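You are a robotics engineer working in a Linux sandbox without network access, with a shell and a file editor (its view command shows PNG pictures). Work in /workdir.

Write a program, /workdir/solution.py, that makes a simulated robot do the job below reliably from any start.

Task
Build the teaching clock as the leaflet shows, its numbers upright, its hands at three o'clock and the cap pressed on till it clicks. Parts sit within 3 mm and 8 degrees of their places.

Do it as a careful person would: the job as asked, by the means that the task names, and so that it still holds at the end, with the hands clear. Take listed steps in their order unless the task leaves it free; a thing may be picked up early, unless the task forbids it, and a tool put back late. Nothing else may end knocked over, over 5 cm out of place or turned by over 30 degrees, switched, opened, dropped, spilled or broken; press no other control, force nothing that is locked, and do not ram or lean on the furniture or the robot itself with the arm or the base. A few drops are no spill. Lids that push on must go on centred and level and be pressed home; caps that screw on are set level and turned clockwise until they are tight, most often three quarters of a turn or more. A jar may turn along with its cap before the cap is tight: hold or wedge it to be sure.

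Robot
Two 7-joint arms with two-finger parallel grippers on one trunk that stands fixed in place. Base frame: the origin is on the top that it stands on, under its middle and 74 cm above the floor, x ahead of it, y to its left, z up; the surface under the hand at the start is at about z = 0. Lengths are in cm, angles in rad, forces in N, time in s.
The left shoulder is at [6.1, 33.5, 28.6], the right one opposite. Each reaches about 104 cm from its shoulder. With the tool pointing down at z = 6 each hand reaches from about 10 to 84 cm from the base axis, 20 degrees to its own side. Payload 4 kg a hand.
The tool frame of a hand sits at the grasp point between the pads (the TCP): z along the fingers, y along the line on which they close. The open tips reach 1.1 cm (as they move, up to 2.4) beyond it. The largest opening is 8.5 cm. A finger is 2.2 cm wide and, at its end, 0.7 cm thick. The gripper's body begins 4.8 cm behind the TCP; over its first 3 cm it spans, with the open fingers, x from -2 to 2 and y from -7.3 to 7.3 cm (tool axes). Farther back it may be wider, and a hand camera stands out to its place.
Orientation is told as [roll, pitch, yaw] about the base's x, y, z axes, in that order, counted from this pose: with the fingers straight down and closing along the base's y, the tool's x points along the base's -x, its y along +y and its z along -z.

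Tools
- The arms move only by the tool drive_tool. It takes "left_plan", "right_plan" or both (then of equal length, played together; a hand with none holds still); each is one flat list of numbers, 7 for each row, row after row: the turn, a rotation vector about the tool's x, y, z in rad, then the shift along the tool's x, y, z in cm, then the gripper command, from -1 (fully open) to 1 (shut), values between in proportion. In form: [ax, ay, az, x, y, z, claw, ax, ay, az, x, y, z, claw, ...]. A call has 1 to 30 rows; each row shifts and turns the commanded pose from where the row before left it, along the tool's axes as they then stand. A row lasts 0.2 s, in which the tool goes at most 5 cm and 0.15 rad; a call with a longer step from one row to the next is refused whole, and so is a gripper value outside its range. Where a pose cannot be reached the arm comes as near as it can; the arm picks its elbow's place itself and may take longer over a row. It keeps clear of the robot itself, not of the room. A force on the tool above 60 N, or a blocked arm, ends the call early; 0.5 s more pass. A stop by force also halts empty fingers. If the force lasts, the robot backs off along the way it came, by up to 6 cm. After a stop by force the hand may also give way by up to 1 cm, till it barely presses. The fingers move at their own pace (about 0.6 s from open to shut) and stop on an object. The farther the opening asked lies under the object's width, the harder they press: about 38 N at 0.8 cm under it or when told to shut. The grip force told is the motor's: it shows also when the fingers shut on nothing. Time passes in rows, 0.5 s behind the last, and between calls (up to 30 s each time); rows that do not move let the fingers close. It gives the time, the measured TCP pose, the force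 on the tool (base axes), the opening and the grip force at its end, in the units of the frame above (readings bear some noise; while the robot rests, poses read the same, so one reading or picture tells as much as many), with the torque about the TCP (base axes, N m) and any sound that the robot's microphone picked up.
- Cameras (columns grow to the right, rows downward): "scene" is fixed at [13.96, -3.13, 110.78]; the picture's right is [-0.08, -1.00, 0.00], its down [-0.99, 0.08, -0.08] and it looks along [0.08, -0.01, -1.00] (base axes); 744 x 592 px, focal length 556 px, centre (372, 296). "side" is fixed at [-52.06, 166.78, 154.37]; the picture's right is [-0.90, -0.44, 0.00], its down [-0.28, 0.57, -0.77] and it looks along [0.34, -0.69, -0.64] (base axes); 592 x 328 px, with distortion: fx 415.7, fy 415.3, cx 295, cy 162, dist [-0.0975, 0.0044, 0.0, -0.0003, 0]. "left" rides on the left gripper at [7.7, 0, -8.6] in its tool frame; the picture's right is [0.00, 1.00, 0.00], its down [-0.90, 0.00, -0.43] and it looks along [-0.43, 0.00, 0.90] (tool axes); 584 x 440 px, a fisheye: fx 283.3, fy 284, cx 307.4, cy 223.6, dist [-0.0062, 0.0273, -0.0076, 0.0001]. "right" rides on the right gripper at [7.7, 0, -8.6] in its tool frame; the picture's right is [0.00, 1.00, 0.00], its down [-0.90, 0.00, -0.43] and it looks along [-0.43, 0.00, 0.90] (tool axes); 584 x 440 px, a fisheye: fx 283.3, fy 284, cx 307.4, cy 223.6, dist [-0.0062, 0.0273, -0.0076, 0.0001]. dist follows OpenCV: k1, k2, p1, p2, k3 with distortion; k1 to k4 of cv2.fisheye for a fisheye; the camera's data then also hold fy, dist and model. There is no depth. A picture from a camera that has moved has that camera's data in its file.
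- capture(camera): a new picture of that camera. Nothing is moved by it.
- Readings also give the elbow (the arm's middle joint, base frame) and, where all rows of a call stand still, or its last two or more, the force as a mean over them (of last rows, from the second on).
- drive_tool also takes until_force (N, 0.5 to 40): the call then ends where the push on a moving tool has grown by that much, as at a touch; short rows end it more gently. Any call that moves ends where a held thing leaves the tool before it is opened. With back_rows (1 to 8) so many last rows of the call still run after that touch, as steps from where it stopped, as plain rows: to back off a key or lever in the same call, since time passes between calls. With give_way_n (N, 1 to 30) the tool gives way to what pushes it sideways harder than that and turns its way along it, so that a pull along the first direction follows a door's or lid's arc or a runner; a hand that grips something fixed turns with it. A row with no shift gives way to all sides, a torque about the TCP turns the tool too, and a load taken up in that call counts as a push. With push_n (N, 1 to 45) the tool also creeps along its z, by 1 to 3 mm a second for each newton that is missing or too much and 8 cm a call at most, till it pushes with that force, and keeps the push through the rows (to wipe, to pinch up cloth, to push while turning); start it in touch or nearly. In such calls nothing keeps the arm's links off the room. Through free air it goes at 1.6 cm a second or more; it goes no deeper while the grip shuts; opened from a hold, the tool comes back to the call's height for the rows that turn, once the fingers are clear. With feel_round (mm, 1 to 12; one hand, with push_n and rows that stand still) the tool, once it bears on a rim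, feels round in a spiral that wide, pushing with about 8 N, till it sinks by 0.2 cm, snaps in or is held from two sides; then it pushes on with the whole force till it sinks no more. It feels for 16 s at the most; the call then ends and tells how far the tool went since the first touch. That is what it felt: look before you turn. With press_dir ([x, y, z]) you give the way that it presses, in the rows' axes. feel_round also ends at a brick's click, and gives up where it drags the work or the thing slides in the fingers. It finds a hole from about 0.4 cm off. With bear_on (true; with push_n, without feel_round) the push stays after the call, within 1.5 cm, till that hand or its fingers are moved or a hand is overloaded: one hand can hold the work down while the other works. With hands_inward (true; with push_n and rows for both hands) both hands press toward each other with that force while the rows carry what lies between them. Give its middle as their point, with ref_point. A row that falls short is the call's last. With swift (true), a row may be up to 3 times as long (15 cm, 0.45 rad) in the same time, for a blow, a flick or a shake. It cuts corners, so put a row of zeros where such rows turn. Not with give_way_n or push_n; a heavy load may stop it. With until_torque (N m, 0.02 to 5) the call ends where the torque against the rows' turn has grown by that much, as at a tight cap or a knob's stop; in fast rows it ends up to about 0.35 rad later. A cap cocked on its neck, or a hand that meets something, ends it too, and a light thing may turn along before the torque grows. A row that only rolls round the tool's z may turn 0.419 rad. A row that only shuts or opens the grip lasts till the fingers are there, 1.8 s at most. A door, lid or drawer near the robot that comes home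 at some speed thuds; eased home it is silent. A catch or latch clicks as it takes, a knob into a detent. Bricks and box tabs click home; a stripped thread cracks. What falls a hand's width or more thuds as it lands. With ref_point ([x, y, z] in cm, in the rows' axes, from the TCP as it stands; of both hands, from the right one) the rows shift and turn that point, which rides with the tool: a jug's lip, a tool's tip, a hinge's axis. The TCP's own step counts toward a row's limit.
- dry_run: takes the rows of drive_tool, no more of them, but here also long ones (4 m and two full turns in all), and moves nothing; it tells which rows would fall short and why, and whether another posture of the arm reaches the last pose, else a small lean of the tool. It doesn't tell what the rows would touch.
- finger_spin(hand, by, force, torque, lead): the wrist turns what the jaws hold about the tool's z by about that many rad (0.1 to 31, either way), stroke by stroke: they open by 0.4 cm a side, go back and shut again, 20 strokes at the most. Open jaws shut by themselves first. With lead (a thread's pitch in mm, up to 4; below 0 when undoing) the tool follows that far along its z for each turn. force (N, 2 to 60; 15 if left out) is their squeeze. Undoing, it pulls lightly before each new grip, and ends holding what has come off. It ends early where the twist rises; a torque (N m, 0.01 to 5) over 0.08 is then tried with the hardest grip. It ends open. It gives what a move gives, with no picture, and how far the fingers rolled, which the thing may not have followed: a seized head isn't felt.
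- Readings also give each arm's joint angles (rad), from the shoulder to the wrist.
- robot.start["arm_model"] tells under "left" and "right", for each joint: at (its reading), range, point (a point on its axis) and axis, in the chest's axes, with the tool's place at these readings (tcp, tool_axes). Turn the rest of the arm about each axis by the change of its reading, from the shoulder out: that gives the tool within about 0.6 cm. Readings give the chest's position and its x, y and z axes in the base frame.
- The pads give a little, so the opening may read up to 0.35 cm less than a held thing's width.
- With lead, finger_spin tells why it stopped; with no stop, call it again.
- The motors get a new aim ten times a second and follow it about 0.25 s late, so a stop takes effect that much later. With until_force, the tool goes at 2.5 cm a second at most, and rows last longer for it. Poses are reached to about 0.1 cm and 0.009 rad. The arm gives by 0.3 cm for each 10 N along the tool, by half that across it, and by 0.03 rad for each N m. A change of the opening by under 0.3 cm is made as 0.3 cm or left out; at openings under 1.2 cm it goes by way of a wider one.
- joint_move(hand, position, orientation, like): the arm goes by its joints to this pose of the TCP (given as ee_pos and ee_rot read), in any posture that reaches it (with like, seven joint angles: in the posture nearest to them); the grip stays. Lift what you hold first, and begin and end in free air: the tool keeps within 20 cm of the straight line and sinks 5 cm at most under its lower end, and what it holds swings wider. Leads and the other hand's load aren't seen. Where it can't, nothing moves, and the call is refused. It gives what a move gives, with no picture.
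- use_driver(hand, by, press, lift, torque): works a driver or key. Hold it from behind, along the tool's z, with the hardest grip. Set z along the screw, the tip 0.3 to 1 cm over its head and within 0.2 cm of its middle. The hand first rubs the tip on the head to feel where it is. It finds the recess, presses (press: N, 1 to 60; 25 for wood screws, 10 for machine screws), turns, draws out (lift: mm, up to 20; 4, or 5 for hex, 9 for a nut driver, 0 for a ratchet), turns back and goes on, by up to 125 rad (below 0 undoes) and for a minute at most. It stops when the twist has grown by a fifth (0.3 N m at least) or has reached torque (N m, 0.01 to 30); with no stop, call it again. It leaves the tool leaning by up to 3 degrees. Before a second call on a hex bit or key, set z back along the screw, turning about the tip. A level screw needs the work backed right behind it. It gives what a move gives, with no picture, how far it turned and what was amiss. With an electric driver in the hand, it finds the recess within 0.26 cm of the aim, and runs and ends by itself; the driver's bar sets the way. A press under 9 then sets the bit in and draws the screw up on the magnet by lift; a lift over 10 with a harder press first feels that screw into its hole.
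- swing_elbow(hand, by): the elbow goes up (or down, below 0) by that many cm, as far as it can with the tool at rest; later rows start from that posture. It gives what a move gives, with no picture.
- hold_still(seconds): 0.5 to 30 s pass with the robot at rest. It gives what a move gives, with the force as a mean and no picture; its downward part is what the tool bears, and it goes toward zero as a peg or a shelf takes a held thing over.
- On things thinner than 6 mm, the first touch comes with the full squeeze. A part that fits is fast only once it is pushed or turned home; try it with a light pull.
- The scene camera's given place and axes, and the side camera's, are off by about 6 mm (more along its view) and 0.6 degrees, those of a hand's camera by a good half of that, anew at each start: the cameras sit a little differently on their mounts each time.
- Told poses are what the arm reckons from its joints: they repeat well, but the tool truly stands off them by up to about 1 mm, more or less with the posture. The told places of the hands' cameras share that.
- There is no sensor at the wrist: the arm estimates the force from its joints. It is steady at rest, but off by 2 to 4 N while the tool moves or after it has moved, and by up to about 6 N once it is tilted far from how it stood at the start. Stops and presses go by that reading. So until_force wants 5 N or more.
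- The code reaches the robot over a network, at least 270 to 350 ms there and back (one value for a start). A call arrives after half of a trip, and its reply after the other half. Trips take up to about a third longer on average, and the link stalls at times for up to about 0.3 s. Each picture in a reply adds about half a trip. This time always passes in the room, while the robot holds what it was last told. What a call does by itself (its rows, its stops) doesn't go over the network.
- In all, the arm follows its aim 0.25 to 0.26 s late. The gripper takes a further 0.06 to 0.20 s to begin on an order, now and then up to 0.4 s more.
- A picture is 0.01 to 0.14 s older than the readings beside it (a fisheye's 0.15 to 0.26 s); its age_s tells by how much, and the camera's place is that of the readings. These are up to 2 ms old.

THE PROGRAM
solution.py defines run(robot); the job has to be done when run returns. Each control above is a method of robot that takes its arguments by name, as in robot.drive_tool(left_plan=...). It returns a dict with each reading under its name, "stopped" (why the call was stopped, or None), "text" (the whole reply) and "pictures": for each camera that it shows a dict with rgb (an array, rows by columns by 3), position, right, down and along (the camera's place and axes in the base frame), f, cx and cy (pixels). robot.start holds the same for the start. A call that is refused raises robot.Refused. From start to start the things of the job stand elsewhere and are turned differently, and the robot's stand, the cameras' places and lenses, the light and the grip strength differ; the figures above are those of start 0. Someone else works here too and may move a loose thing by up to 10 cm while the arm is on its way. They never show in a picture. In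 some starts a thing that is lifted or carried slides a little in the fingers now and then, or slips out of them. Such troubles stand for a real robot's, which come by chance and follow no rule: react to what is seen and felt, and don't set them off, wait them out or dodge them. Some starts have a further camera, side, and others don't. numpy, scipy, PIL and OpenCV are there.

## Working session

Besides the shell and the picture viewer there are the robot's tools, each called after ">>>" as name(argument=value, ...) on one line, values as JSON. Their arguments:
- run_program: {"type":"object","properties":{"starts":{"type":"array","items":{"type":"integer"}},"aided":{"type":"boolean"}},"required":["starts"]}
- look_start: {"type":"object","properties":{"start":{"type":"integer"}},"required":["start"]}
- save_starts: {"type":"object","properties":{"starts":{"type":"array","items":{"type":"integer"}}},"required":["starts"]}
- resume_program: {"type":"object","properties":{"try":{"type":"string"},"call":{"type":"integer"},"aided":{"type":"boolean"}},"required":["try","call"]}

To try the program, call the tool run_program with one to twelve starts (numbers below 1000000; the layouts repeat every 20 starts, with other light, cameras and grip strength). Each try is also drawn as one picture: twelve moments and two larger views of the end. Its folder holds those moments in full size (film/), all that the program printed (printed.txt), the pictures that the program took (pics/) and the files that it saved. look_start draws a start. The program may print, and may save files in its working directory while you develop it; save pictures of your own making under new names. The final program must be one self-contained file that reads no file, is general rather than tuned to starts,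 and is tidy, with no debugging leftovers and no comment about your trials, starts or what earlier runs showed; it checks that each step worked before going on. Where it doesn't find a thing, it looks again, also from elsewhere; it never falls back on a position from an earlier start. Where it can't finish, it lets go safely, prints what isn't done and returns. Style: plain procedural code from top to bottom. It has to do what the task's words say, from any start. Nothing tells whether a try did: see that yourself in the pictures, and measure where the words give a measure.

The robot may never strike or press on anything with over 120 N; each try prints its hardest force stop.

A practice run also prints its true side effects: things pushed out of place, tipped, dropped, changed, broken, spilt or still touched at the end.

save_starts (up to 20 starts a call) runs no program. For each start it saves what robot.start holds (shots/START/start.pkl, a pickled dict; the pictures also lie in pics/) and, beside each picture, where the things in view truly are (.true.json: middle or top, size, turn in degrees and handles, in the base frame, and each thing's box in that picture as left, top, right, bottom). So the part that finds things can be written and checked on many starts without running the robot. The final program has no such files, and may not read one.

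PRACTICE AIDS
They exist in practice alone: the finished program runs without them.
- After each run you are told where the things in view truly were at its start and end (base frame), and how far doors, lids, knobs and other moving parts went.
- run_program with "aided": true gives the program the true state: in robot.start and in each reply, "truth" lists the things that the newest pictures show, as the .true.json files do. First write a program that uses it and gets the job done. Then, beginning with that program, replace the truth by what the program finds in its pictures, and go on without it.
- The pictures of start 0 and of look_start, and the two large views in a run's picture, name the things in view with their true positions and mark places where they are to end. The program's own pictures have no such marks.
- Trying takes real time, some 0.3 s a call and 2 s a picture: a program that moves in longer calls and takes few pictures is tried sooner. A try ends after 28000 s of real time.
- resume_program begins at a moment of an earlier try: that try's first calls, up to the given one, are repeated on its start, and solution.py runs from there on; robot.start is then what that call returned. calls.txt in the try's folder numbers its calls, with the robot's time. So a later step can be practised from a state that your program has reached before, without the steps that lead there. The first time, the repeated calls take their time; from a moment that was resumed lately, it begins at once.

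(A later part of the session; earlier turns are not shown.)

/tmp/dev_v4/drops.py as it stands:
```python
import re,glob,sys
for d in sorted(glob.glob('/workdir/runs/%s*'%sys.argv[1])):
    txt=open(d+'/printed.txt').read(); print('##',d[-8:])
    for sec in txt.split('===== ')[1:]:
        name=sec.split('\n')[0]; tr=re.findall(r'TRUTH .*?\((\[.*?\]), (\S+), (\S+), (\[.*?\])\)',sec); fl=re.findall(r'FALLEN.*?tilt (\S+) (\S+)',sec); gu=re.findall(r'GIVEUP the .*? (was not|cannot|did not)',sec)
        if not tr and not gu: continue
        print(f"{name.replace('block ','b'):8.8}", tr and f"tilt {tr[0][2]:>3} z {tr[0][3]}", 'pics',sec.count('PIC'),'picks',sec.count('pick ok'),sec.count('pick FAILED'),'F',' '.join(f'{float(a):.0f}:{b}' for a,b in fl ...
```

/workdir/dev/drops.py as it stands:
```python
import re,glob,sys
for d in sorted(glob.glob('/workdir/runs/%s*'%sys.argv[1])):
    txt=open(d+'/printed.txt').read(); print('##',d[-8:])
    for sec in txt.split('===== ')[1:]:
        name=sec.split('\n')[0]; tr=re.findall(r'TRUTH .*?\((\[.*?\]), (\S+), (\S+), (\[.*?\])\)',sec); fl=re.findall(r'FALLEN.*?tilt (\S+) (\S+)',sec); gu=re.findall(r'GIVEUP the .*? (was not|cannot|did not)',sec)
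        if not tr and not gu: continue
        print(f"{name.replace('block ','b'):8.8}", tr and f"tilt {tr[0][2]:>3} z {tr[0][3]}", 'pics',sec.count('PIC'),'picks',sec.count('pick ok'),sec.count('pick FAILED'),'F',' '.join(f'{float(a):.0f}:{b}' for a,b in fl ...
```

>>> run_program(starts=[4,3,9,15,19,7], aided=true)

```text
start 4: the program ran to its end; ended at 2878 s after 1265 calls; force stops 0; side effects: none; picture: runs/013_start4/film.png
truly, at the start (base frame, cm): teaching clock face middle [21.8, 12.0, 2.9], turned -90.0 degrees; oblong number block middle [24.0, 47.8, 1.6], turned -71.0 degrees; oval number block middle [23.9, 40.9, 1.6], turned -126.0 degrees; round number block middle [23.8, 34.0, 1.6], turned -41.0 degrees; pentagon number block middle [17.3, 47.9, 1.6], turned -106.0 degrees; half-round number block middle [17.1, 41.1, 1.6], turned -61.0 degrees; diamond number block middle [16.9, 34.2, 1.6], turned -16.0 degrees; hexagon number block middle [23.7, -10.1, 1.6], turned -118.0 degrees; triangle number block middle [23.9, -16.9, 1.6], turned -78.0 degrees; octagon number block middle [22.9, -23.9, 1.6], turned -153.0 degrees; square number block middle [16.8, -9.7, 1.6], turned -58.0 degrees; trapezium number block middle [16.4, -16.6, 1.6], turned -113.0 degrees; slanted number block middle [16.0, -23.5, 1.6], turned -83.0 degrees; hour hand middle [30.9, 43.9, 0.9], turned 179.0 degrees; spacer ring middle [30.7, 34.0, 0.8], turned -91.0 degrees; minute hand middle [30.1, -19.7, 0.9], turned -3.0 degrees
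truly, at the end (base frame, cm): teaching clock face middle [21.5, 11.9, 2.9], turned -90.0 degrees; oblong number block middle [12.3, 17.2, 2.2], turned -90.0 degrees; oval number block middle [26.8, 2.7, 2.2], turned -92.0 degrees; round number block middle [32.0, 11.9, 2.2], turned -90.0 degrees; pentagon number block middle [12.5, 6.6, 2.2], turned -90.0 degrees; half-round number block middle [21.6, 22.5, 2.2], turned -90.0 degrees; diamond number block middle [16.2, 2.8, 2.2], turned -90.0 degrees; hexagon number block middle [30.6, 17.2, 2.2], turned -90.0 degrees; triangle number block middle [22.7, -3.9, 1.5], turned 45.0 degrees; octagon number block middle [16.1, 21.0, 2.2], turned -90.0 degrees; square number block middle [30.6, 6.6, 2.2], turned -90.0 degrees; trapezium number block middle [10.9, 11.9, 2.2], turned -90.0 degrees; slanted number block middle [26.7, 21.1, 2.2], turned -90.0 degrees; hour hand middle [21.5, 10.5, 2.5], turned -179.0 degrees; spacer ring middle [25.0, 12.9, 2.4], turned -30.0 degrees; minute hand middle [24.1, 11.9, 3.5], turned -91.0 degrees
72 11.68  8.33] F [-2.  -1.4  1.2] gap 2.6 25.3 stopped in row 5 (left hand): the force on the tool changed by as much as was asked; the commanded pose now lies on the row's line, as far along as the tool got 
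  #1261 t2869 drive l feel_in<lower_in<insert<put_in [21.72 11.68  6.5 ] F [-0.4  1.2  0.8] gap 2.55 25.0 stopped in row 3 (left hand): it sank and bears again, or is held from two sides; the commanded pose is now the measured one {'the left tool went since the first touch': [-0.01, 0.04, -1.8], 'heard': 'snap'}
  insert True
  #1262 t2870 drive l set_gap<let_go<put_in<install [21.73 11.68  6.49] F [-0.6  0.7 -0.1] gap 3.44 0.0  
  #1263 t2872 drive l let_go<put_in<install<install [21.71 11.73  9.55] F [-1.7 -1.  -1.6] gap 3.44 0.0  
  #1264 t2873 drive l rise<travel<park [21.75 11.71 14.  ] F [-1.4 -1.2  0.2] gap 3.44 0.0  
  #1265 t2878 joint l swing<travel<park [29.99 49.93 20.07] F [-1.4 -1.8  0.1] gap 3.44 0.1 [-1.44  0.65 -1.24  1.87  0.47  1.36  2.45]  
cpu 191.903640253

start 3: the program ran to its end; ended at 1736 s after 793 calls; force stops 0; side effects: none; picture: runs/013_start3/film.png
truly, at the start (base frame, cm): teaching clock face middle [31.8, 12.0, 2.9], turned -90.0 degrees; oblong number block middle [32.9, 48.4, 1.6], turned -70.0 degrees; oval number block middle [32.9, 41.5, 1.6], turned -125.0 degrees; round number block middle [32.9, 34.6, 1.6], turned -40.0 degrees; pentagon number block middle [26.2, 48.4, 1.6], turned -105.0 degrees; half-round number block middle [26.1, 41.6, 1.6], turned -60.0 degrees; diamond number block middle [26.0, 34.6, 1.6], turned -15.0 degrees; hexagon number block middle [34.0, -10.9, 1.6], turned -113.0 degrees; triangle number block middle [34.8, -17.6, 1.6], turned -73.0 degrees; octagon number block middle [34.5, -24.7, 1.6], turned -148.0 degrees; square number block middle [27.1, -11.2, 1.6], turned -53.0 degrees; trapezium number block middle [27.4, -18.1, 1.6], turned -108.0 degrees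; slanted number block middle [27.6, -25.0, 1.6], turned -78.0 degrees; hour hand middle [39.8, 44.7, 0.9], turned -180.0 degrees; spacer ring middle [39.8, 34.7, 0.8], turned -90.0 degrees; minute hand middle [41.2, -19.9, 0.9], turned 2.0 degrees
truly, at the end (base frame, cm): teaching clock face middle [31.4, 11.7, 2.9], turned -92.0 degrees; oblong number block middle [22.5, 17.4, 2.2], turned -92.0 degrees; oval number block middle [36.3, 2.3, 2.2], turned -90.0 degrees; round number block middle [42.0, 11.3, 2.2], turned -92.0 degrees; pentagon number block middle [22.2, 6.7, 2.2], turned -92.0 degrees; half-round number block middle [32.0, 22.3, 2.2], turned -93.0 degrees; diamond number block middle [25.8, 2.7, 2.2], turned -92.0 degrees; hexagon number block middle [40.9, 16.6, 2.2], turned -93.0 degrees; triangle number block middle [31.5, 1.1, 2.2], turned -92.0 degrees; octagon number block middle [26.5, 21.1, 2.2], turned -93.0 degrees; square number block middle [40.3, 5.9, 2.7], turned -92.0 degrees; trapezium number block middle [20.8, 12.1, 2.2], turned -92.0 degrees; slanted number block middle [37.1, 20.7, 2.2], turned -93.0 degrees; hour hand middle [34.9, 21.1, 3.2], turned -20.0 degrees; spacer ring middle [31.4, 11.7, 2.4], turned -105.0 degrees; minute hand middle [34.1, 11.7, 3.2], turned -91.0 degrees
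275
  #787 t1714 drive r insert<put_in<install [31.45 11.49  9.07] F [-0.7  0.7 -0.8] gap 2.59 19.7  
  #788 t1717 drive r lower_in<insert<put_in<install [31.46 11.5   7.96] F [-0.4  0.2  1.9] gap 2.59 20.3  
  #789 t1723 drive r feel_in<lower_in<insert<put_in [31.42 11.57  6.29] F [-1.4  1.1  0.9] gap 2.56 19.3 stopped in row 3 (right hand): it sank and bears again, or is held from two sides; the commanded pose is now the measured one {'the right tool went since the first touch': [-0.04, 0.05, -1.56], 'heard': 'snap'}
  insert True
  #790 t1725 drive r set_gap<let_go<put_in<install [31.42 11.57  6.27] F [-1.   0.8 -0.3] gap 3.46 0.0  
  #791 t1726 drive r let_go<put_in<install<install [31.44 11.62  9.27] F [-1.6  0.3 -1.8] gap 3.46 0.0  
  #792 t1728 drive r rise<travel<park [31.38 11.6  14.03] F [ 0.7 -0.7 -0.4] gap 3.46 0.1  
  #793 t1736 joint r swing<travel<park [ 29.94 -50.    20.  ] F [ 0.4  0.2 -1.2] gap 3.46 0.1 [-1.44  0.66 -1.25  1.87  0.48  1.37  2.44]  
cpu 108.027022646

start 9: the program ran to its end; ended at 3379 s after 1609 calls; force stops 0; side effects: none; picture: runs/013_start9/film.png
truly, at the start (base frame, cm): teaching clock face middle [21.8, 12.0, 2.9], turned -90.0 degrees; oblong number block middle [23.4, 47.4, 1.6], turned -68.0 degrees; oval number block middle [23.6, 40.5, 1.6], turned -123.0 degrees; round number block middle [23.8, 33.6, 1.6], turned -38.0 degrees; pentagon number block middle [16.7, 47.1, 1.6], turned -103.0 degrees; half-round number block middle [16.8, 40.3, 1.6], turned -58.0 degrees; diamond number block middle [16.9, 33.4, 1.6], turned -13.0 degrees; hexagon number block middle [23.4, -11.4, 1.6], turned -112.0 degrees; triangle number block middle [24.3, -18.1, 1.6], turned -72.0 degrees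; octagon number block middle [24.2, -25.2, 1.6], turned -147.0 degrees; square number block middle [16.5, -11.8, 1.6], turned -52.0 degrees; trapezium number block middle [16.9, -18.7, 1.6], turned -107.0 degrees; slanted number block middle [17.3, -25.6, 1.6], turned -77.0 degrees; hour hand middle [30.4, 43.8, 0.9], turned -178.0 degrees; spacer ring middle [30.7, 33.9, 0.8], turned -88.0 degrees; minute hand middle [30.8, -20.3, 0.9], turned 3.0 degrees
truly, at the end (base frame, cm): teaching clock face middle [21.8, 12.0, 2.9], turned -90.0 degrees; oblong number block middle [12.7, 17.3, 2.2], turned -91.0 degrees; oval number block middle [27.2, 2.7, 2.2], turned -90.0 degrees; round number block middle [32.5, 12.0, 2.2], turned -90.0 degrees; pentagon number block middle [12.8, 6.7, 2.2], turned -90.0 degrees; half-round number block middle [22.0, 22.6, 2.2], turned -90.0 degrees; diamond number block middle [16.5, 2.7, 2.2], turned -90.0 degrees; hexagon number block middle [31.0, 17.3, 2.2], turned -90.0 degrees; triangle number block middle [22.3, 1.3, 2.2], turned -90.0 degrees; octagon number block middle [16.6, 21.1, 2.2], turned -90.0 degrees; square number block middle [31.0, 6.6, 2.2], turned -90.0 degrees; trapezium number block middle [11.1, 12.0, 2.2], turned -90.0 degrees; slanted number block middle [14.5, 11.8, 3.2], turned -156.0 degrees; hour hand middle [21.8, 10.6, 2.5], turned -180.0 degrees; spacer ring middle [21.8, 12.0, 3.4], turned -72.0 degrees; minute hand middle [24.5, 12.0, 4.3], turned -90.0 degrees
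74
  #1602 t3364 drive l insert<put_in<install [22.09 12.05  9.09] F [ 0.8  0.  -0.1] gap 2.6 35.5  
  #1603 t3367 drive l lower_in<insert<put_in<install [22.13 12.02  7.92] F [ 0.1 -2.3  3.7] gap 2.6 35.7  
  #1604 t3371 drive l feel_in<lower_in<insert<put_in [22.14 12.01  7.29] F [ 1.  -0.4  1.6] gap 2.55 35.8 stopped in row 3 (left hand): it sank and bears again, or is held from two sides; the commanded pose is now the measured one {'the left tool went since the first touch': [-0.01, -0.01, -0.56], 'heard': 'snap'}
  insert True
  #1605 t3372 drive l set_gap<let_go<put_in<install [22.14 12.01  7.28] F [ 0.6 -0.5  0.8] gap 3.43 0.0  
  #1606 t3373 drive l let_go<put_in<install<install [22.13 12.03 10.23] F [ 0.8 -0.1  0.4] gap 3.43 0.1  
  #1607 t3374 drive l rise<travel<park [22.11 12.1  13.96] F [ 2.1 -1.9  0.2] gap 3.43 0.0  
  #1608 t3379 joint l swing<travel<park [30.01 49.97 20.02] F [ 1.6 -1.4  0.4] gap 3.43 0.0 [-1.44  0.66 -1.25  1.87  0.48  1.36  2.45]  
cpu 284.645269379

start 15: the program ran to its end; ended at 1824 s after 798 calls; force stops 0; side effects: none; picture: runs/013_start15/film.png
truly, at the start (base frame, cm): teaching clock face middle [31.8, 2.0, 2.9], turned -90.0 degrees; oblong number block middle [34.1, 36.9, 1.6], turned -72.0 degrees; oval number block middle [33.9, 30.0, 1.6], turned -127.0 degrees; round number block middle [33.7, 23.1, 1.6], turned -42.0 degrees; pentagon number block middle [27.4, 37.0, 1.6], turned -107.0 degrees; half-round number block middle [15.3, 26.0, 1.2], turned -153.0 degrees; diamond number block middle [26.8, 23.3, 1.6], turned -17.0 degrees; hexagon number block middle [33.4, -21.1, 1.6], turned -113.0 degrees; triangle number block middle [34.2, -27.9, 1.6], turned -73.0 degrees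; octagon number block middle [33.9, -34.9, 1.6], turned -148.0 degrees; square number block middle [26.5, -21.4, 1.6], turned -53.0 degrees; trapezium number block middle [26.8, -28.3, 1.6], turned -108.0 degrees; slanted number block middle [27.0, -35.2, 1.6], turned -78.0 degrees; hour hand middle [40.9, 32.9, 0.9], turned 178.0 degrees; spacer ring middle [40.6, 23.0, 0.8], turned -92.0 degrees; minute hand middle [40.7, -30.1, 0.9], turned 2.0 degrees
truly, at the end (base frame, cm): teaching clock face middle [31.7, 2.2, 2.9], turned -90.0 degrees; oblong number block middle [22.6, 7.4, 2.2], turned -90.0 degrees; oval number block middle [37.0, -7.0, 2.2], turned -90.0 degrees; round number block middle [42.3, 2.2, 2.2], turned -90.0 degrees; pentagon number block middle [22.7, -3.1, 2.2], turned -90.0 degrees; half-round number block middle [31.9, 12.8, 2.2], turned -90.0 degrees; diamond number block middle [26.4, -7.0, 2.2], turned -90.0 degrees; hexagon number block middle [40.9, 7.5, 2.2], turned -90.0 degrees; triangle number block middle [32.3, -8.4, 2.2], turned -90.0 degrees; octagon number block middle [26.4, 11.4, 2.2], turned -89.0 degrees; square number block middle [40.9, -3.1, 2.2], turned -89.0 degrees; trapezium number block middle [21.1, 2.2, 2.2], turned -90.0 degrees; slanted number block middle [37.0, 11.3, 2.2], turned -90.0 degrees; hour hand middle [31.7, 0.8, 2.5], turned 2.0 degrees; spacer ring middle [34.1, -0.4, 2.4], turned -156.0 degrees; minute hand middle [34.3, 2.2, 3.5], turned -90.0 degrees
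ed by as much as was asked; the commanded pose now lies on the row's line, as far along as the tool got 
  #793 t1807 drive r lower_in<insert<put_in<install [31.74  2.03  7.95] F [-0.3  0.3  2.7] gap 2.55 32.0  
  #794 t1811 drive r feel_in<lower_in<insert<put_in [31.69  2.07  6.53] F [ 0.  -0.1 -0.4] gap 2.55 31.7 stopped in row 3 (right hand): it sank and bears again, or is held from two sides; the commanded pose is now the measured one {'the right tool went since the first touch': [-0.03, 0.01, -1.35], 'heard': 'snap'}
  insert True
  #795 t1813 drive r set_gap<let_go<put_in<install [31.69  2.08  6.53] F [-0.2  0.4 -0.7] gap 3.38 0.0  
  #796 t1814 drive r let_go<put_in<install<install [31.72  2.14  9.57] F [ 0.6  1.1 -0.4] gap 3.38 0.0  
  #797 t1816 drive r rise<travel<park [31.67  2.06 14.05] F [0.9 1.3 0.7] gap 3.38 0.1  
  #798 t1824 joint r swing<travel<park [ 29.97 -50.02  19.99] F [-0.3  0.7 -0.3] gap 3.38 0.0 [-1.45  0.66 -1.25  1.87  0.48  1.37  2.44]  
cpu 109.527985404

start 19: the program ran to its end; ended at 2891 s after 1255 calls; force stops 0; side effects: none; picture: runs/013_start19/film.png
truly, at the start (base frame, cm): teaching clock face middle [26.8, 7.0, 2.9], turned -90.0 degrees; oblong number block middle [27.9, 43.4, 1.6], turned -70.0 degrees; oval number block middle [27.9, 36.5, 1.6], turned -125.0 degrees; round number block middle [27.9, 29.6, 1.6], turned -40.0 degrees; pentagon number block middle [21.2, 43.4, 1.6], turned -105.0 degrees; half-round number block middle [21.1, 36.6, 1.6], turned -60.0 degrees; diamond number block middle [21.0, 29.6, 1.6], turned -15.0 degrees; hexagon number block middle [27.8, -14.8, 1.6], turned -112.0 degrees; triangle number block middle [28.7, -21.5, 1.6], turned -72.0 degrees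; octagon number block middle [28.4, -28.6, 1.6], turned -147.0 degrees; square number block middle [20.9, -15.1, 1.6], turned -52.0 degrees; trapezium number block middle [21.2, -22.0, 1.6], turned -107.0 degrees; slanted number block middle [21.6, -28.9, 1.6], turned -77.0 degrees; hour hand middle [34.8, 39.7, 0.9], turned -180.0 degrees; spacer ring middle [34.8, 29.7, 0.8], turned -90.0 degrees; minute hand middle [35.1, -23.7, 0.9], turned 3.0 degrees
truly, at the end (base frame, cm): teaching clock face middle [26.8, 7.0, 2.9], turned -90.0 degrees; oblong number block middle [17.6, 12.3, 2.2], turned -90.0 degrees; oval number block middle [32.1, -2.2, 2.2], turned -91.0 degrees; round number block middle [37.4, 7.0, 2.2], turned -90.0 degrees; pentagon number block middle [17.8, 1.6, 2.2], turned -90.0 degrees; half-round number block middle [27.0, 17.7, 2.2], turned -90.0 degrees; diamond number block middle [21.5, -2.2, 2.2], turned -90.0 degrees; hexagon number block middle [36.0, 12.3, 2.2], turned -90.0 degrees; triangle number block middle [28.6, -8.8, 1.6], turned -132.0 degrees; octagon number block middle [21.5, 16.1, 2.2], turned -90.0 degrees; square number block middle [36.0, 1.7, 2.2], turned -90.0 degrees; trapezium number block middle [16.2, 7.0, 2.2], turned -91.0 degrees; slanted number block middle [32.1, 16.3, 2.2], turned -90.0 degrees; hour hand middle [26.8, 5.7, 2.5], turned -180.0 degrees; spacer ring middle [26.8, 7.0, 3.4], turned -87.0 degrees; minute hand middle [29.4, 7.0, 4.2], turned -90.0 degrees
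233 right look<look<look_down<look_at<look_closely
    face None 0
    face None 0
  seated cap False
    saw cap None {}
  #1250 t2867 drive r rise<travel<look_down<look_at<look [ 43.62 -75.38  13.98] F [ 0.4  0.6 -2.5] gap 8.47 0.0  
  #1251 t2884 joint r swing<travel<look_down<look_at<loo [ 39.14 -74.89  13.99] F [ 0.5 -0.7 -2.1] gap 8.47 0.1 [-1.3   1.13 -1.15  1.07  0.88  1.68  2.7 ]  
  #1252 t2885 drive r travel<look_down<look_at<look_clos [ 39.14 -74.86   8.78] F [ 0.7 -0.5  0. ] gap 8.47 0.0  
  #1253 PIC234 right look<look<look_down<look_at<look_closely
    face None 0
    face None 0
  seated cap False
    saw cap None {}
  FALLEN cap [ 43.91 -62.96   1.94 -46.36 -30.34 -63.03] tilt 52.0 0.24
  GIVEUP the cap was not found
  #1254 t2888 drive r rise<travel<park [ 39.15 -74.9   14.02] F [ 1.3 -0.5 -2. ] gap 8.47 0.0  
  #1255 t2891 joint r swing<travel<park [ 29.95 -49.99  20.  ] F [ 0.6 -0.1 -1.5] gap 8.47 0.1 [-1.45  0.66 -1.25  1.87  0.48  1.36  2.44]  
cpu 182.193084255

start 7: the program ran to its end; ended at 3066 s after 1419 calls; force stops 0; side effects: none; picture: runs/013_start7/film.png
truly, at the start (base frame, cm): teaching clock face middle [26.8, 7.0, 2.9], turned -90.0 degrees; oblong number block middle [28.2, 42.3, 1.6], turned -65.0 degrees; oval number block middle [28.8, 35.4, 1.6], turned -120.0 degrees; round number block middle [29.4, 28.5, 1.6], turned -35.0 degrees; pentagon number block middle [21.5, 41.7, 1.6], turned -100.0 degrees; half-round number block middle [22.1, 34.9, 1.6], turned -55.0 degrees; diamond number block middle [22.5, 27.9, 1.6], turned -10.0 degrees; hexagon number block middle [29.2, -14.4, 1.6], turned -119.0 degrees; triangle number block middle [29.3, -21.2, 1.6], turned -79.0 degrees;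 octagon number block middle [28.3, -28.1, 1.6], turned -154.0 degrees; square number block middle [22.3, -13.9, 1.6], turned -59.0 degrees; trapezium number block middle [21.9, -20.8, 1.6], turned -114.0 degrees; slanted number block middle [21.4, -27.7, 1.6], turned -84.0 degrees; hour hand middle [35.4, 39.2, 0.9], turned -175.0 degrees; spacer ring middle [36.3, 29.2, 0.8], turned -85.0 degrees; minute hand middle [35.5, -24.1, 0.9], turned -4.0 degrees
truly, at the end (base frame, cm): teaching clock face middle [26.8, 7.0, 2.9], turned -90.0 degrees; oblong number block middle [17.7, 12.3, 2.2], turned -90.0 degrees; oval number block middle [32.2, -2.2, 2.2], turned -90.0 degrees; round number block middle [37.5, 7.1, 2.2], turned -90.0 degrees; pentagon number block middle [17.8, 1.7, 2.2], turned -89.0 degrees; half-round number block middle [27.0, 17.7, 2.2], turned -89.0 degrees; diamond number block middle [21.5, -2.2, 2.2], turned -90.0 degrees; hexagon number block middle [36.0, 12.4, 2.2], turned -90.0 degrees; triangle number block middle [27.4, -3.6, 2.2], turned -90.0 degrees; octagon number block middle [21.6, 16.2, 2.2], turned -90.0 degrees; square number block middle [36.0, 1.7, 2.2], turned -90.0 degrees; trapezium number block middle [16.2, 7.1, 2.2], turned -90.0 degrees; slanted number block middle [32.1, 16.2, 2.2], turned -90.0 degrees; hour hand middle [26.9, 5.7, 2.5], turned -180.0 degrees; spacer ring middle [34.5, 21.0, 0.4], turned 7.0 degrees; minute hand middle [29.5, 7.1, 3.5], turned -90.0 degrees
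96
  #1411 t3049 drive l insert<put_in<install [26.75  6.69  9.1 ] F [ 0.9 -1.7  2.6] gap 2.56 42.5  
  #1412 t3052 drive l lower_in<insert<put_in<install [26.81  6.62  7.93] F [-0.7 -0.9  4.6] gap 2.56 43.1  
  #1413 t3058 drive l feel_in<lower_in<insert<put_in [26.86  6.72  7.78] F [-0.4 -2.2  2.2] gap 2.56 42.9 stopped in row 3 (left hand): it sank and bears again, or is held from two sides; the commanded pose is now the measured one {'the left tool went since the first touch': [0.04, 0.08, -0.11], 'heard': 'snap'}
  insert True
  #1414 t3059 drive l set_gap<let_go<put_in<install [26.85  6.73  7.77] F [-0.6 -2.   1.7] gap 3.46 0.0  
  #1415 t3060 drive l let_go<put_in<install<install [26.89  6.69 10.81] F [ 0.2 -1.5  0. ] gap 3.46 0.0  
  #1416 t3061 drive l rise<travel<park [26.93  6.72 14.06] F [-0.9 -1.5  0.3] gap 3.46 0.1  
  #1417 t3066 joint l swing<travel<park [29.99 50.03 20.04] F [ 2.3 -2.5  0.4] gap 3.46 0.0 [-1.45  0.66 -1.26  1.87  0.48  1.37  2.45]  
cpu 182.008856676
```

```bash
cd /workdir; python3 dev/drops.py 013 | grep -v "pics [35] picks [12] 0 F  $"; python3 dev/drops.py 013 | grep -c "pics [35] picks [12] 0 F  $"
```

```text
## _start15
b1       tilt  43 z [0.9, 4.7] pics 9 picks 3 0 F 43:0.89 
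b6       tilt 180 z [0.4, 2.8] pics 13 picks 4 0 F 178:0.9 90:0.86 
b7       tilt 155 z [0.0, 3.8] pics 13 picks 4 0 F 155:0.98 91:0.8 
b8       tilt  90 z [0.4, 3.9] pics 9 picks 3 0 F 90:0.82 
b10      tilt  90 z [1.1, 5.9] pics 9 picks 3 0 F 90:0.78 
hour han tilt  37 z [-0.9, 3.4] pics 15 picks 4 1 F 90:0.82 91:0.97 
spacer r tilt  23 z [1.7, 4.1] pics 13 picks 2 4 F  ['cannot']
## _start19
b1       tilt  39 z [-0.1, 4.0] pics 9 picks 3 0 F 39:0.79 
b3       tilt  54 z [-1.1, 4.4] pics 53 picks 1 12 F 55:0.7 55:0.77 55:0.67 ['did not']
b6       tilt  90 z [-0.8, 3.8] pics 13 picks 4 1 F 89:0.73 90:0.83 
b10      tilt  90 z [0.0, 4.6] pics 25 picks 7 0 F 91:0.8 90:0.87 87:0.76 
b11      tilt  90 z [1.1, 6.3] pics 9 picks 3 0 F 90:0.89 
hour han tilt  16 z [0.2, 3.3] pics 9 picks 3 1 F  
cap      [] pics 58 picks 1 0 F 64:0.5 62:0.46 24:0.26 ['was not']
## 3_start3
b1       tilt  90 z [0.0, 2.9] pics 9 picks 3 0 F 89:0.72 
b2       tilt   0 z [0.4, 2.8] pics 6 picks 2 0 F  
b3       tilt  90 z [-1.7, 3.5] pics 22 picks 6 0 F 90:0.78 90:0.78 90:0.72 
b7       tilt   0 z [2.0, 4.4] pics 7 picks 3 0 F  
b9       tilt  90 z [-0.1, 3.5] pics 13 picks 4 0 F 90:0.92 90:0.89 
b11      tilt  40 z [1.4, 6.5] pics 11 picks 3 1 F 42:0.87 
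b12      tilt  90 z [-0.2, 3.8] pics 9 picks 3 0 F 90:0.93 
hour han tilt 141 z [1.1, 5.4] pics 5 picks 1 0 F 40:0.89 ['cannot']
spacer r tilt 180 z [2.0, 2.8] pics 8 picks 2 1 F  
minute h tilt   6 z [0.4, 2.5] pics 8 picks 2 1 F  
## 3_start4
b1       tilt  32 z [1.0, 4.6] pics 9 picks 3 0 F 33:0.86 
b2       tilt   0 z [2.0, 4.4] pics 6 picks 2 1 F  
b3       tilt  54 z [-1.1, 4.5] pics 51 picks 1 13 F 54:0.87 54:0.91 54:0.89 ['did not']
b4       tilt  90 z [-1.3, 4.0] pics 17 picks 4 1 F 89:0.65 89:0.64 90:0.82 
b5       tilt  32 z [0.4, 5.1] pics 9 picks 3 0 F 33:0.78 
b6       tilt  79 z [0.7, 5.3] pics 9 picks 3 0 F 81:0.73 
b7       tilt  59 z [0.4, 3.5] pics 9 picks 3 0 F 59:0.95 
b9       tilt  90 z [0.4, 3.1] pics 17 picks 5 0 F 91:0.87 92:0.82 91:0.73 
b10      tilt  90 z [1.1, 5.9] pics 9 picks 3 0 F 91:0.71 
b11      tilt  90 z [1.1, 6.3] pics 9 picks 3 0 F 90:0.89 
hour han tilt   0 z [0.4, 1.4] pics 6 picks 2 0 F  
spacer r tilt  36 z [1.7, 4.7] pics 7 picks 2 0 F  
minute h tilt   0 z [0.4, 1.4] pics 13 picks 3 0 F  
## 3_start7
b3       tilt  63 z [-1.1, 4.6] pics 9 picks 3 0 F 63:0.69 
b5       tilt  34 z [-0.3, 4.5] pics 9 picks 3 0 F 34:0.81 
b7       tilt  90 z [2.0, 4.2] pics 9 picks 3 0 F 91:0.76 
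b9       tilt 180 z [0.4, 2.8] pics 13 picks 4 0 F 179:0.86 90:0.91 
b12      tilt  80 z [0.5, 5.3] pics 9 picks 3 0 F 79:0.66 
spacer r tilt   0 z [0.0, 0.8] pics 170 picks 1 2 F 154:0.18 141:0.21 155:0.23 ['was not']
minute h tilt   0 z [0.4, 1.4] pics 6 picks 2 0 F  
## 3_start9
b1       tilt  90 z [0.4, 3.3] pics 13 picks 4 0 F 90:0.81 90:0.9 
b2       tilt   0 z [2.0, 4.4] pics 10 picks 3 3 F  
b4       tilt  90 z [0.7, 4.6] pics 13 picks 4 0 F 91:0.78 90:0.76 
b5       tilt  90 z [-0.3, 4.3] pics 13 picks 4 0 F 92:0.72 89:0.83 
b6       tilt  90 z [-0.4, 4.2] pics 13 picks 4 0 F 90:0.77 90:0.73 
b9       tilt  90 z [-0.6, 4.2] pics 13 picks 4 0 F 90:0.84 90:0.81 
b10      tilt  90 z [0.4, 2.8] pics 93 picks 24 0 F 88:0.78 89:0.89 90:0.78 ['did not']
b11      tilt 180 z [0.4, 2.8] pics 25 picks 7 0 F 178:0.96 180:0.76 90:0.97 
b12      tilt  90 z [0.0, 3.6] pics 13 picks 4 0 F 89:0.85 89:0.77 
spacer r tilt  26 z [1.7, 4.3] pics 7 picks 2 0 F 153:0.83 
37
```

```bash
cd /workdir; ls; ls dev; wc -l dev/s*.py solution.py; cat dev/build.sh
```

```text
dev
pics
runs
shots
solution.py
start0
base.py
bias.py
build.sh
calib0.py
cam.py
data.py
drop.py
drops.py
ed.py
ev.sh
glyph.py
glyph2.py
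gt.py
hooks.py
ink.pk
ins.py
kin.py
kin2.py
lg.sh
mont.py
rp.py
s1_kit.py
s2_vision.py
s3_arm.py
s4_job.py
shapes.py
tv.py
   197 dev/s1_kit.py
   453 dev/s2_vision.py
   440 dev/s3_arm.py
   502 dev/s4_job.py
     7 dev/shapes.py
  1699 solution.py
  3298 total
#!/bin/sh
cd /workdir/dev
cat s1_kit.py s2_vision.py s3_arm.py s4_job.py > ../solution.py
[ "$1" = final ] || cat hooks.py $1 >> ../solution.py
python3 -m py_compile ../solution.py && wc -l ../solution.py; rm -rf ../__pycache__
```

```bash
cd /workdir; cat dev/s1_kit.py
```

```text
"""Builds the teaching clock: twelve number blocks, hour hand, spacer ring, minute hand, cap.

Lengths are in cm, angles in rad, poses are 4 x 4 matrices in the base frame.
A part's frame lies in its underside: x to the right of its number (along a hand), z up.
The face's frame lies on the table under the pin: x toward three o'clock, y toward twelve.
"""
from collections import defaultdict

import cv2
import numpy as np
from numpy.linalg import inv, norm
from scipy.optimize import least_squares
from scipy.spatial import cKDTree
from scipy.spatial.transform import Rotation


class Trouble(Exception):
    """A step could not be done."""


# ---------------------------------------------------------------- geometry

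def pose(at=(0, 0, 0), turn=(0, 0, 0)):
    T = np.eye(4)
    T[:3, :3] = Rotation.from_rotvec(turn).as_matrix()
    T[:3, 3] = at
    return T


def flat(x, y, z, yaw=0.0):
    return pose((x, y, z), (0, 0, yaw))


def carry(T, points):
    return points @ T[:3, :3].T + T[:3, 3]


def turn_of(T):
    return Rotation.from_matrix(T[:3, :3]).as_rotvec()


def yaw_of(T):
    return np.arctan2(T[1, 0], T[0, 0])


def tilt_of(T):
    return np.arccos(np.clip(T[2, 2], -1, 1))


def raising(direction):
    """The shortest turn that makes a direction point up."""
    return pose(turn=unit(np.cross(direction, (0, 0, 1))) * np.arccos(np.clip(direction[2], -1, 1)))


def heading(T):
    """The yaw that T has once it is stood upright."""
    return yaw_of(raising(T[:3, 2]) @ T)


def wrap(angle):
    return (angle + np.pi) % (2 * np.pi) - np.pi


def unit(v):
    return v / (norm(v, axis=-1, keepdims=True) + 1e-9)


def lifted(points, z):
    return np.concatenate([points, np.broadcast_to(z, points.shape[:-1])[..., None]], -1)


def polygon(sides, a, b, first=0.0):
    t = np.radians(first) + 2 * np.pi * np.arange(sides) / sides
    return np.stack([a * np.cos(t), b * np.sin(t)], 1)


def along(loops, spacing):
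    """Evenly spaced points on closed loops, with the normals to the right of their way."""
    points, normals = [np.zeros((0, 2))], [np.zeros((0, 2))]
    for loop in loops:
        edges = np.roll(loop, -1, 0) - loop
        ends = np.cumsum(norm(edges, axis=1))
        s = np.arange(spacing / 2, ends[-1], spacing)
        k = np.searchsorted(ends, s)
        points.append(loop[k] + edges[k] - unit(edges[k]) * (ends[k] - s)[:, None])
        normals.append(unit(edges[k])[:, ::-1] * [1, -1])
    return np.vstack(points), np.vstack(normals)


# ---------------------------------------------------------------- the kit

FACE_RADIUS, FACE_TOP, DIAL_RADIUS, PIN_TOP = 14.0, 2.0, 7.8, 5.8
POCKET_RING, POCKET_FLOOR, TRAY_FLOOR, TRAY_RIM, BEVEL = 10.6, 1.0, 0.4, 1.7, 0.1

# Outlines of the printed figures in 0.1 mm, the ink on the left; a slash begins a hole.
FIGURES = {
    "0": "-2,72 -26,65 -39,50 -46,25 -47,-12 -44,-34 -31,-58 -15,-69 5,-71 26,-65 41,-47 48,-19 "
         "49,17 45,41 36,58 20,70 / 0,50 15,44 21,15 19,-30 14,-43 2,-48 -11,-44 -18,-24 -17,30 -11,44",
    "1": "-7,70 -42,48 -42,27 -8,47 -8,-48 -44,-48 -44,-69 52,-69 52,-48 20,-48 20,70",
    "2": "-32,64 -46,46 -47,33 -23,31 -12,46 1,49 13,43 16,29 8,14 -40,-30 -50,-49 -50,-69 47,-69 "
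         "47,-46 -17,-46 -6,-31 15,-14 39,12 45,28 41,52 28,65 8,72 -12,72",
    "3": "-6,72 -21,69 -35,61 -47,36 -23,34 -14,48 0,52 15,47 20,35 17,21 8,14 -13,12 -13,-9 8,-11 "
         "22,-24 21,-39 13,-48 1,-50 -15,-47 -25,-32 -50,-35 -41,-56 -28,-66 -11,-71 13,-71 36,-62 "
         "48,-44 49,-27 43,-12 24,2 41,17 46,40 40,56 29,66 15,71",
    "4": "5,70 -53,-20 -53,-41 10,-41 10,-69 36,-69 36,-41 55,-41 55,-20 36,-20 36,70 "
         "/ 10,38 10,-20 -29,-20",
    "5": "-41,70 -45,-8 -22,-8 -7,1 7,0 17,-9 21,-26 16,-41 2,-48 -12,-46 -24,-32 -50,-35 -46,-50 "
         "-36,-62 -19,-70 10,-71 35,-58 46,-42 49,-24 41,6 22,21 7,24 -19,17 -16,49 40,49 40,70",
    "6": "-4,72 -27,62 -39,44 -47,15 -48,-20 -42,-41 -29,-60 -13,-69 5,-71 26,-65 39,-54 46,-41 49,-17 "
         "41,6 25,19 3,21 -19,10 -16,35 -5,47 9,48 21,36 45,40 40,54 28,66 13,71 "
         "/ -2,0 11,-3 20,-17 19,-36 5,-48 -10,-44 -17,-28 -16,-10",
    "7": "-47,70 -47,48 19,48 -7,5 -22,-30 -28,-69 0,-69 7,-23 20,8 46,48 46,70",
    "8": "0,72 -19,69 -33,62 -43,49 -46,36 -42,19 -27,3 -46,-13 -49,-40 -35,-62 -10,-71 14,-70 34,-62 "
         "48,-39 45,-13 26,3 41,18 45,36 40,54 24,68 / -9,-7 6,-7 17,-15 19,-36 10,-49 -10,-49 "
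         "-20,-38 -20,-19 / -8,52 7,52 16,41 15,23 5,14 -8,14 -17,24 -17,42",
    "9": "3,72 -18,69 -31,63 -43,50 -49,30 -45,4 -32,-14 -15,-21 0,-20 20,-10 14,-39 1,-48 -12,-46 "
         "-21,-34 -45,-38 -35,-60 -10,-71 9,-70 30,-57 42,-38 48,-12 47,18 39,48 22,67 "
         "/ -7,49 9,47 18,33 19,19 11,4 0,0 -12,3 -21,20 -18,38",
}


def printed(number, size):
    text = str(number)
    return [(np.array([p.split(",") for p in loop.split()], float)
             + [110.5 * (i - (len(text) - 1) / 2), 1.5]) * [0.0102, 0.01] * size
            for i, figure in enumerate(text) for loop in FIGURES[figure].split("/")]


def pinches(outline, height, directions, cost=0.0):
    """Places for the fingers, for closing directions in degrees: the patch between the pads, its width, a cost."""
    found = []
    for angle in np.radians(np.add.outer(directions, (0, 180)).ravel()):
        closing, across = np.array([np.cos(angle), np.sin(angle)]), np.array([-np.sin(angle), np.cos(angle)])
        spread = outline @ closing
        touched = [outline[abs(spread - end) < 0.03] for end in (spread.min(), spread.max())]
        middle, half = np.mean([side.mean(0) for side in touched], 0), min(np.ptp(side @ across) for side in touched) / 2
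        patch = np.array([(*(middle + way * half * across), z) for way in (-1, 1) for z in (0, height)])
        found.append(dict(closing=np.r_[closing, 0], patch=patch, width=np.ptp(spread), cost=cost))
    return found


def block(number, outline, turns, grips, hue, saturation, size=1.0, ink=1, spare=()):
    """turns: the outline's symmetry; grips, spare: good and poor closing directions; ink: white 1, black -1."""
    outline, hour = np.array(outline, float), number * np.pi / 6
    return dict(name=f"block {number}", kind="block", outline=outline, height=2.4, shoulder=BEVEL, turns=turns,
                hue=hue, saturation=saturation, ink=ink, marks=printed(number, size), bore=[],
                pinches=pinches(outline, 2.4, grips) + pinches(outline, 2.4, spare, 1.0), grip_height=0.95,
                mouth=FACE_TOP, seat=flat(POCKET_RING * np.sin(hour), POCKET_RING * np.cos(hour), POCKET_FLOOR))


def pin_part(name, kind, outline, height, seat, hue, saturation):
    bore, places = [polygon(24, 0.47, 0.47)], pinches(outline, height, range(0, 180, 15) if kind == "round" else [90])
    for x, half, cost in ((3.7, 0.66, 1.5), (6.0, 0.62, 2.0), (-3.0, 0.86, 2.5)):  # a hand's blade and tail
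        if kind == "hand" and x < outline[:, 0].max() - 2:
            places += pinches(np.array([(x, -half), (x, half)]), height, [90], cost)
    return dict(name=name, kind=kind, outline=outline, height=height, shoulder=BEVEL, turns=1,
                hue=hue, saturation=saturation, ink=0, marks=bore, bore=bore,
                pinches=places, grip_height=0.12, mouth=PIN_TOP, seat=seat)


def hand_outline(length):
    side = np.vstack([[(length - 1.2, 0.6)], polygon(36, 1.8, 1.8, 5)[2:16], [(-3.1, 0.87)]])
    return np.vstack([[(length, 0)], side, side[::-1] * [1, -1]])


BLOCKS = [
    block(1, [(-1.45, -1.45), (1.45, -1.45), (1.45, 1.45), (-1.45, 1.45)], 4, (0, 90), 3, 0.4),
    block(2, polygon(14, 1.98, 1.31), 2, (90,), 120, 0.36, spare=(0,)),
    block(3, polygon(3, 2.3, 2.3, 90), 3, (30, 90, 150), 49, 0.5, size=0.8, ink=-1),
    block(4, polygon(4, 1.675, 2.115), 2, (38.3, 141.7), 277, 0.18, size=0.85),
    block(5, polygon(5, 1.98, 1.98, 90), 5, (18, 54, 90, 126, 162), 26, 0.5),
    block(6, [(-2, -1.3), (2, -1.3), (1.1, 1.3), (-1.1, 1.3)], 1, (90,), 218, 0.25, spare=(0,)),
    block(7, [(-1.1, -1.85), (1.1, -1.85), (1.1, 1.85), (-1.1, 1.85)], 2, (0, 90), 330, 0.1, ink=-1),
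    block(8, polygon(8, 1.855, 1.855, 22.5), 8, (0, 45, 90, 135), 185, 0.35),
    block(9, polygon(16, 2.1, 2.7)[:9] - [0, 1.2], 1, (90,), 3, 0.35, spare=(0,)),
    block(10, [(-2.1, -1.2), (1.1, -1.2), (2.1, 1.2), (-1.1, 1.2)], 2, (90, 157.4), 122, 0.36, size=0.85),
    block(11, polygon(6, 1.98, 1.98), 6, (30, 90, 150), 26, 0.5, size=0.85),
    block(12, polygon(16, 1.74, 1.74), 16, np.arange(11.25, 180, 22.5), 218, 0.25, size=0.85),
]
HOUR = pin_part("hour hand", "hand", hand_outline(5.8), 1.0, flat(0, 0, FACE_TOP), 3, 0.35)
RING = pin_part("spacer ring", "round", polygon(36, 1.6, 1.6), 0.8, flat(0, 0, FACE_TOP + 1.0), None, 0)
MINUTE = pin_part("minute hand", "hand", hand_outline(8.4), 1.0, flat(0, 0, FACE_TOP + 1.8, np.pi / 2), 218, 0.25)
CAP = pin_part("cap", "round", polygon(36, 1.3, 1.3), 1.6, flat(0, 0, FACE_TOP + 2.8), 49, 0.5)
CAP.update(marks=[], shoulder=0.45, grip_height=0.35)
KIT = BLOCKS + [HOUR, RING, MINUTE, CAP]  # in the leaflet's order


def hull(part, T):
    """Points on the edges and the top of a part."""
    rim, top = along([part["outline"]], 0.4)[0], part["height"]
    rim = np.vstack([rim, part["outline"]])
    return carry(T, np.vstack([lifted(rim, 0.0), lifted(rim, top / 2), lifted(rim, top), lifted(rim[::2] / 2, top)]))


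def underside(part, T):
    """The height of the part's lowest point."""
    return min(carry(T, lifted(part["outline"], z))[:, 2].min() for z in (0.0, part["height"]))
```

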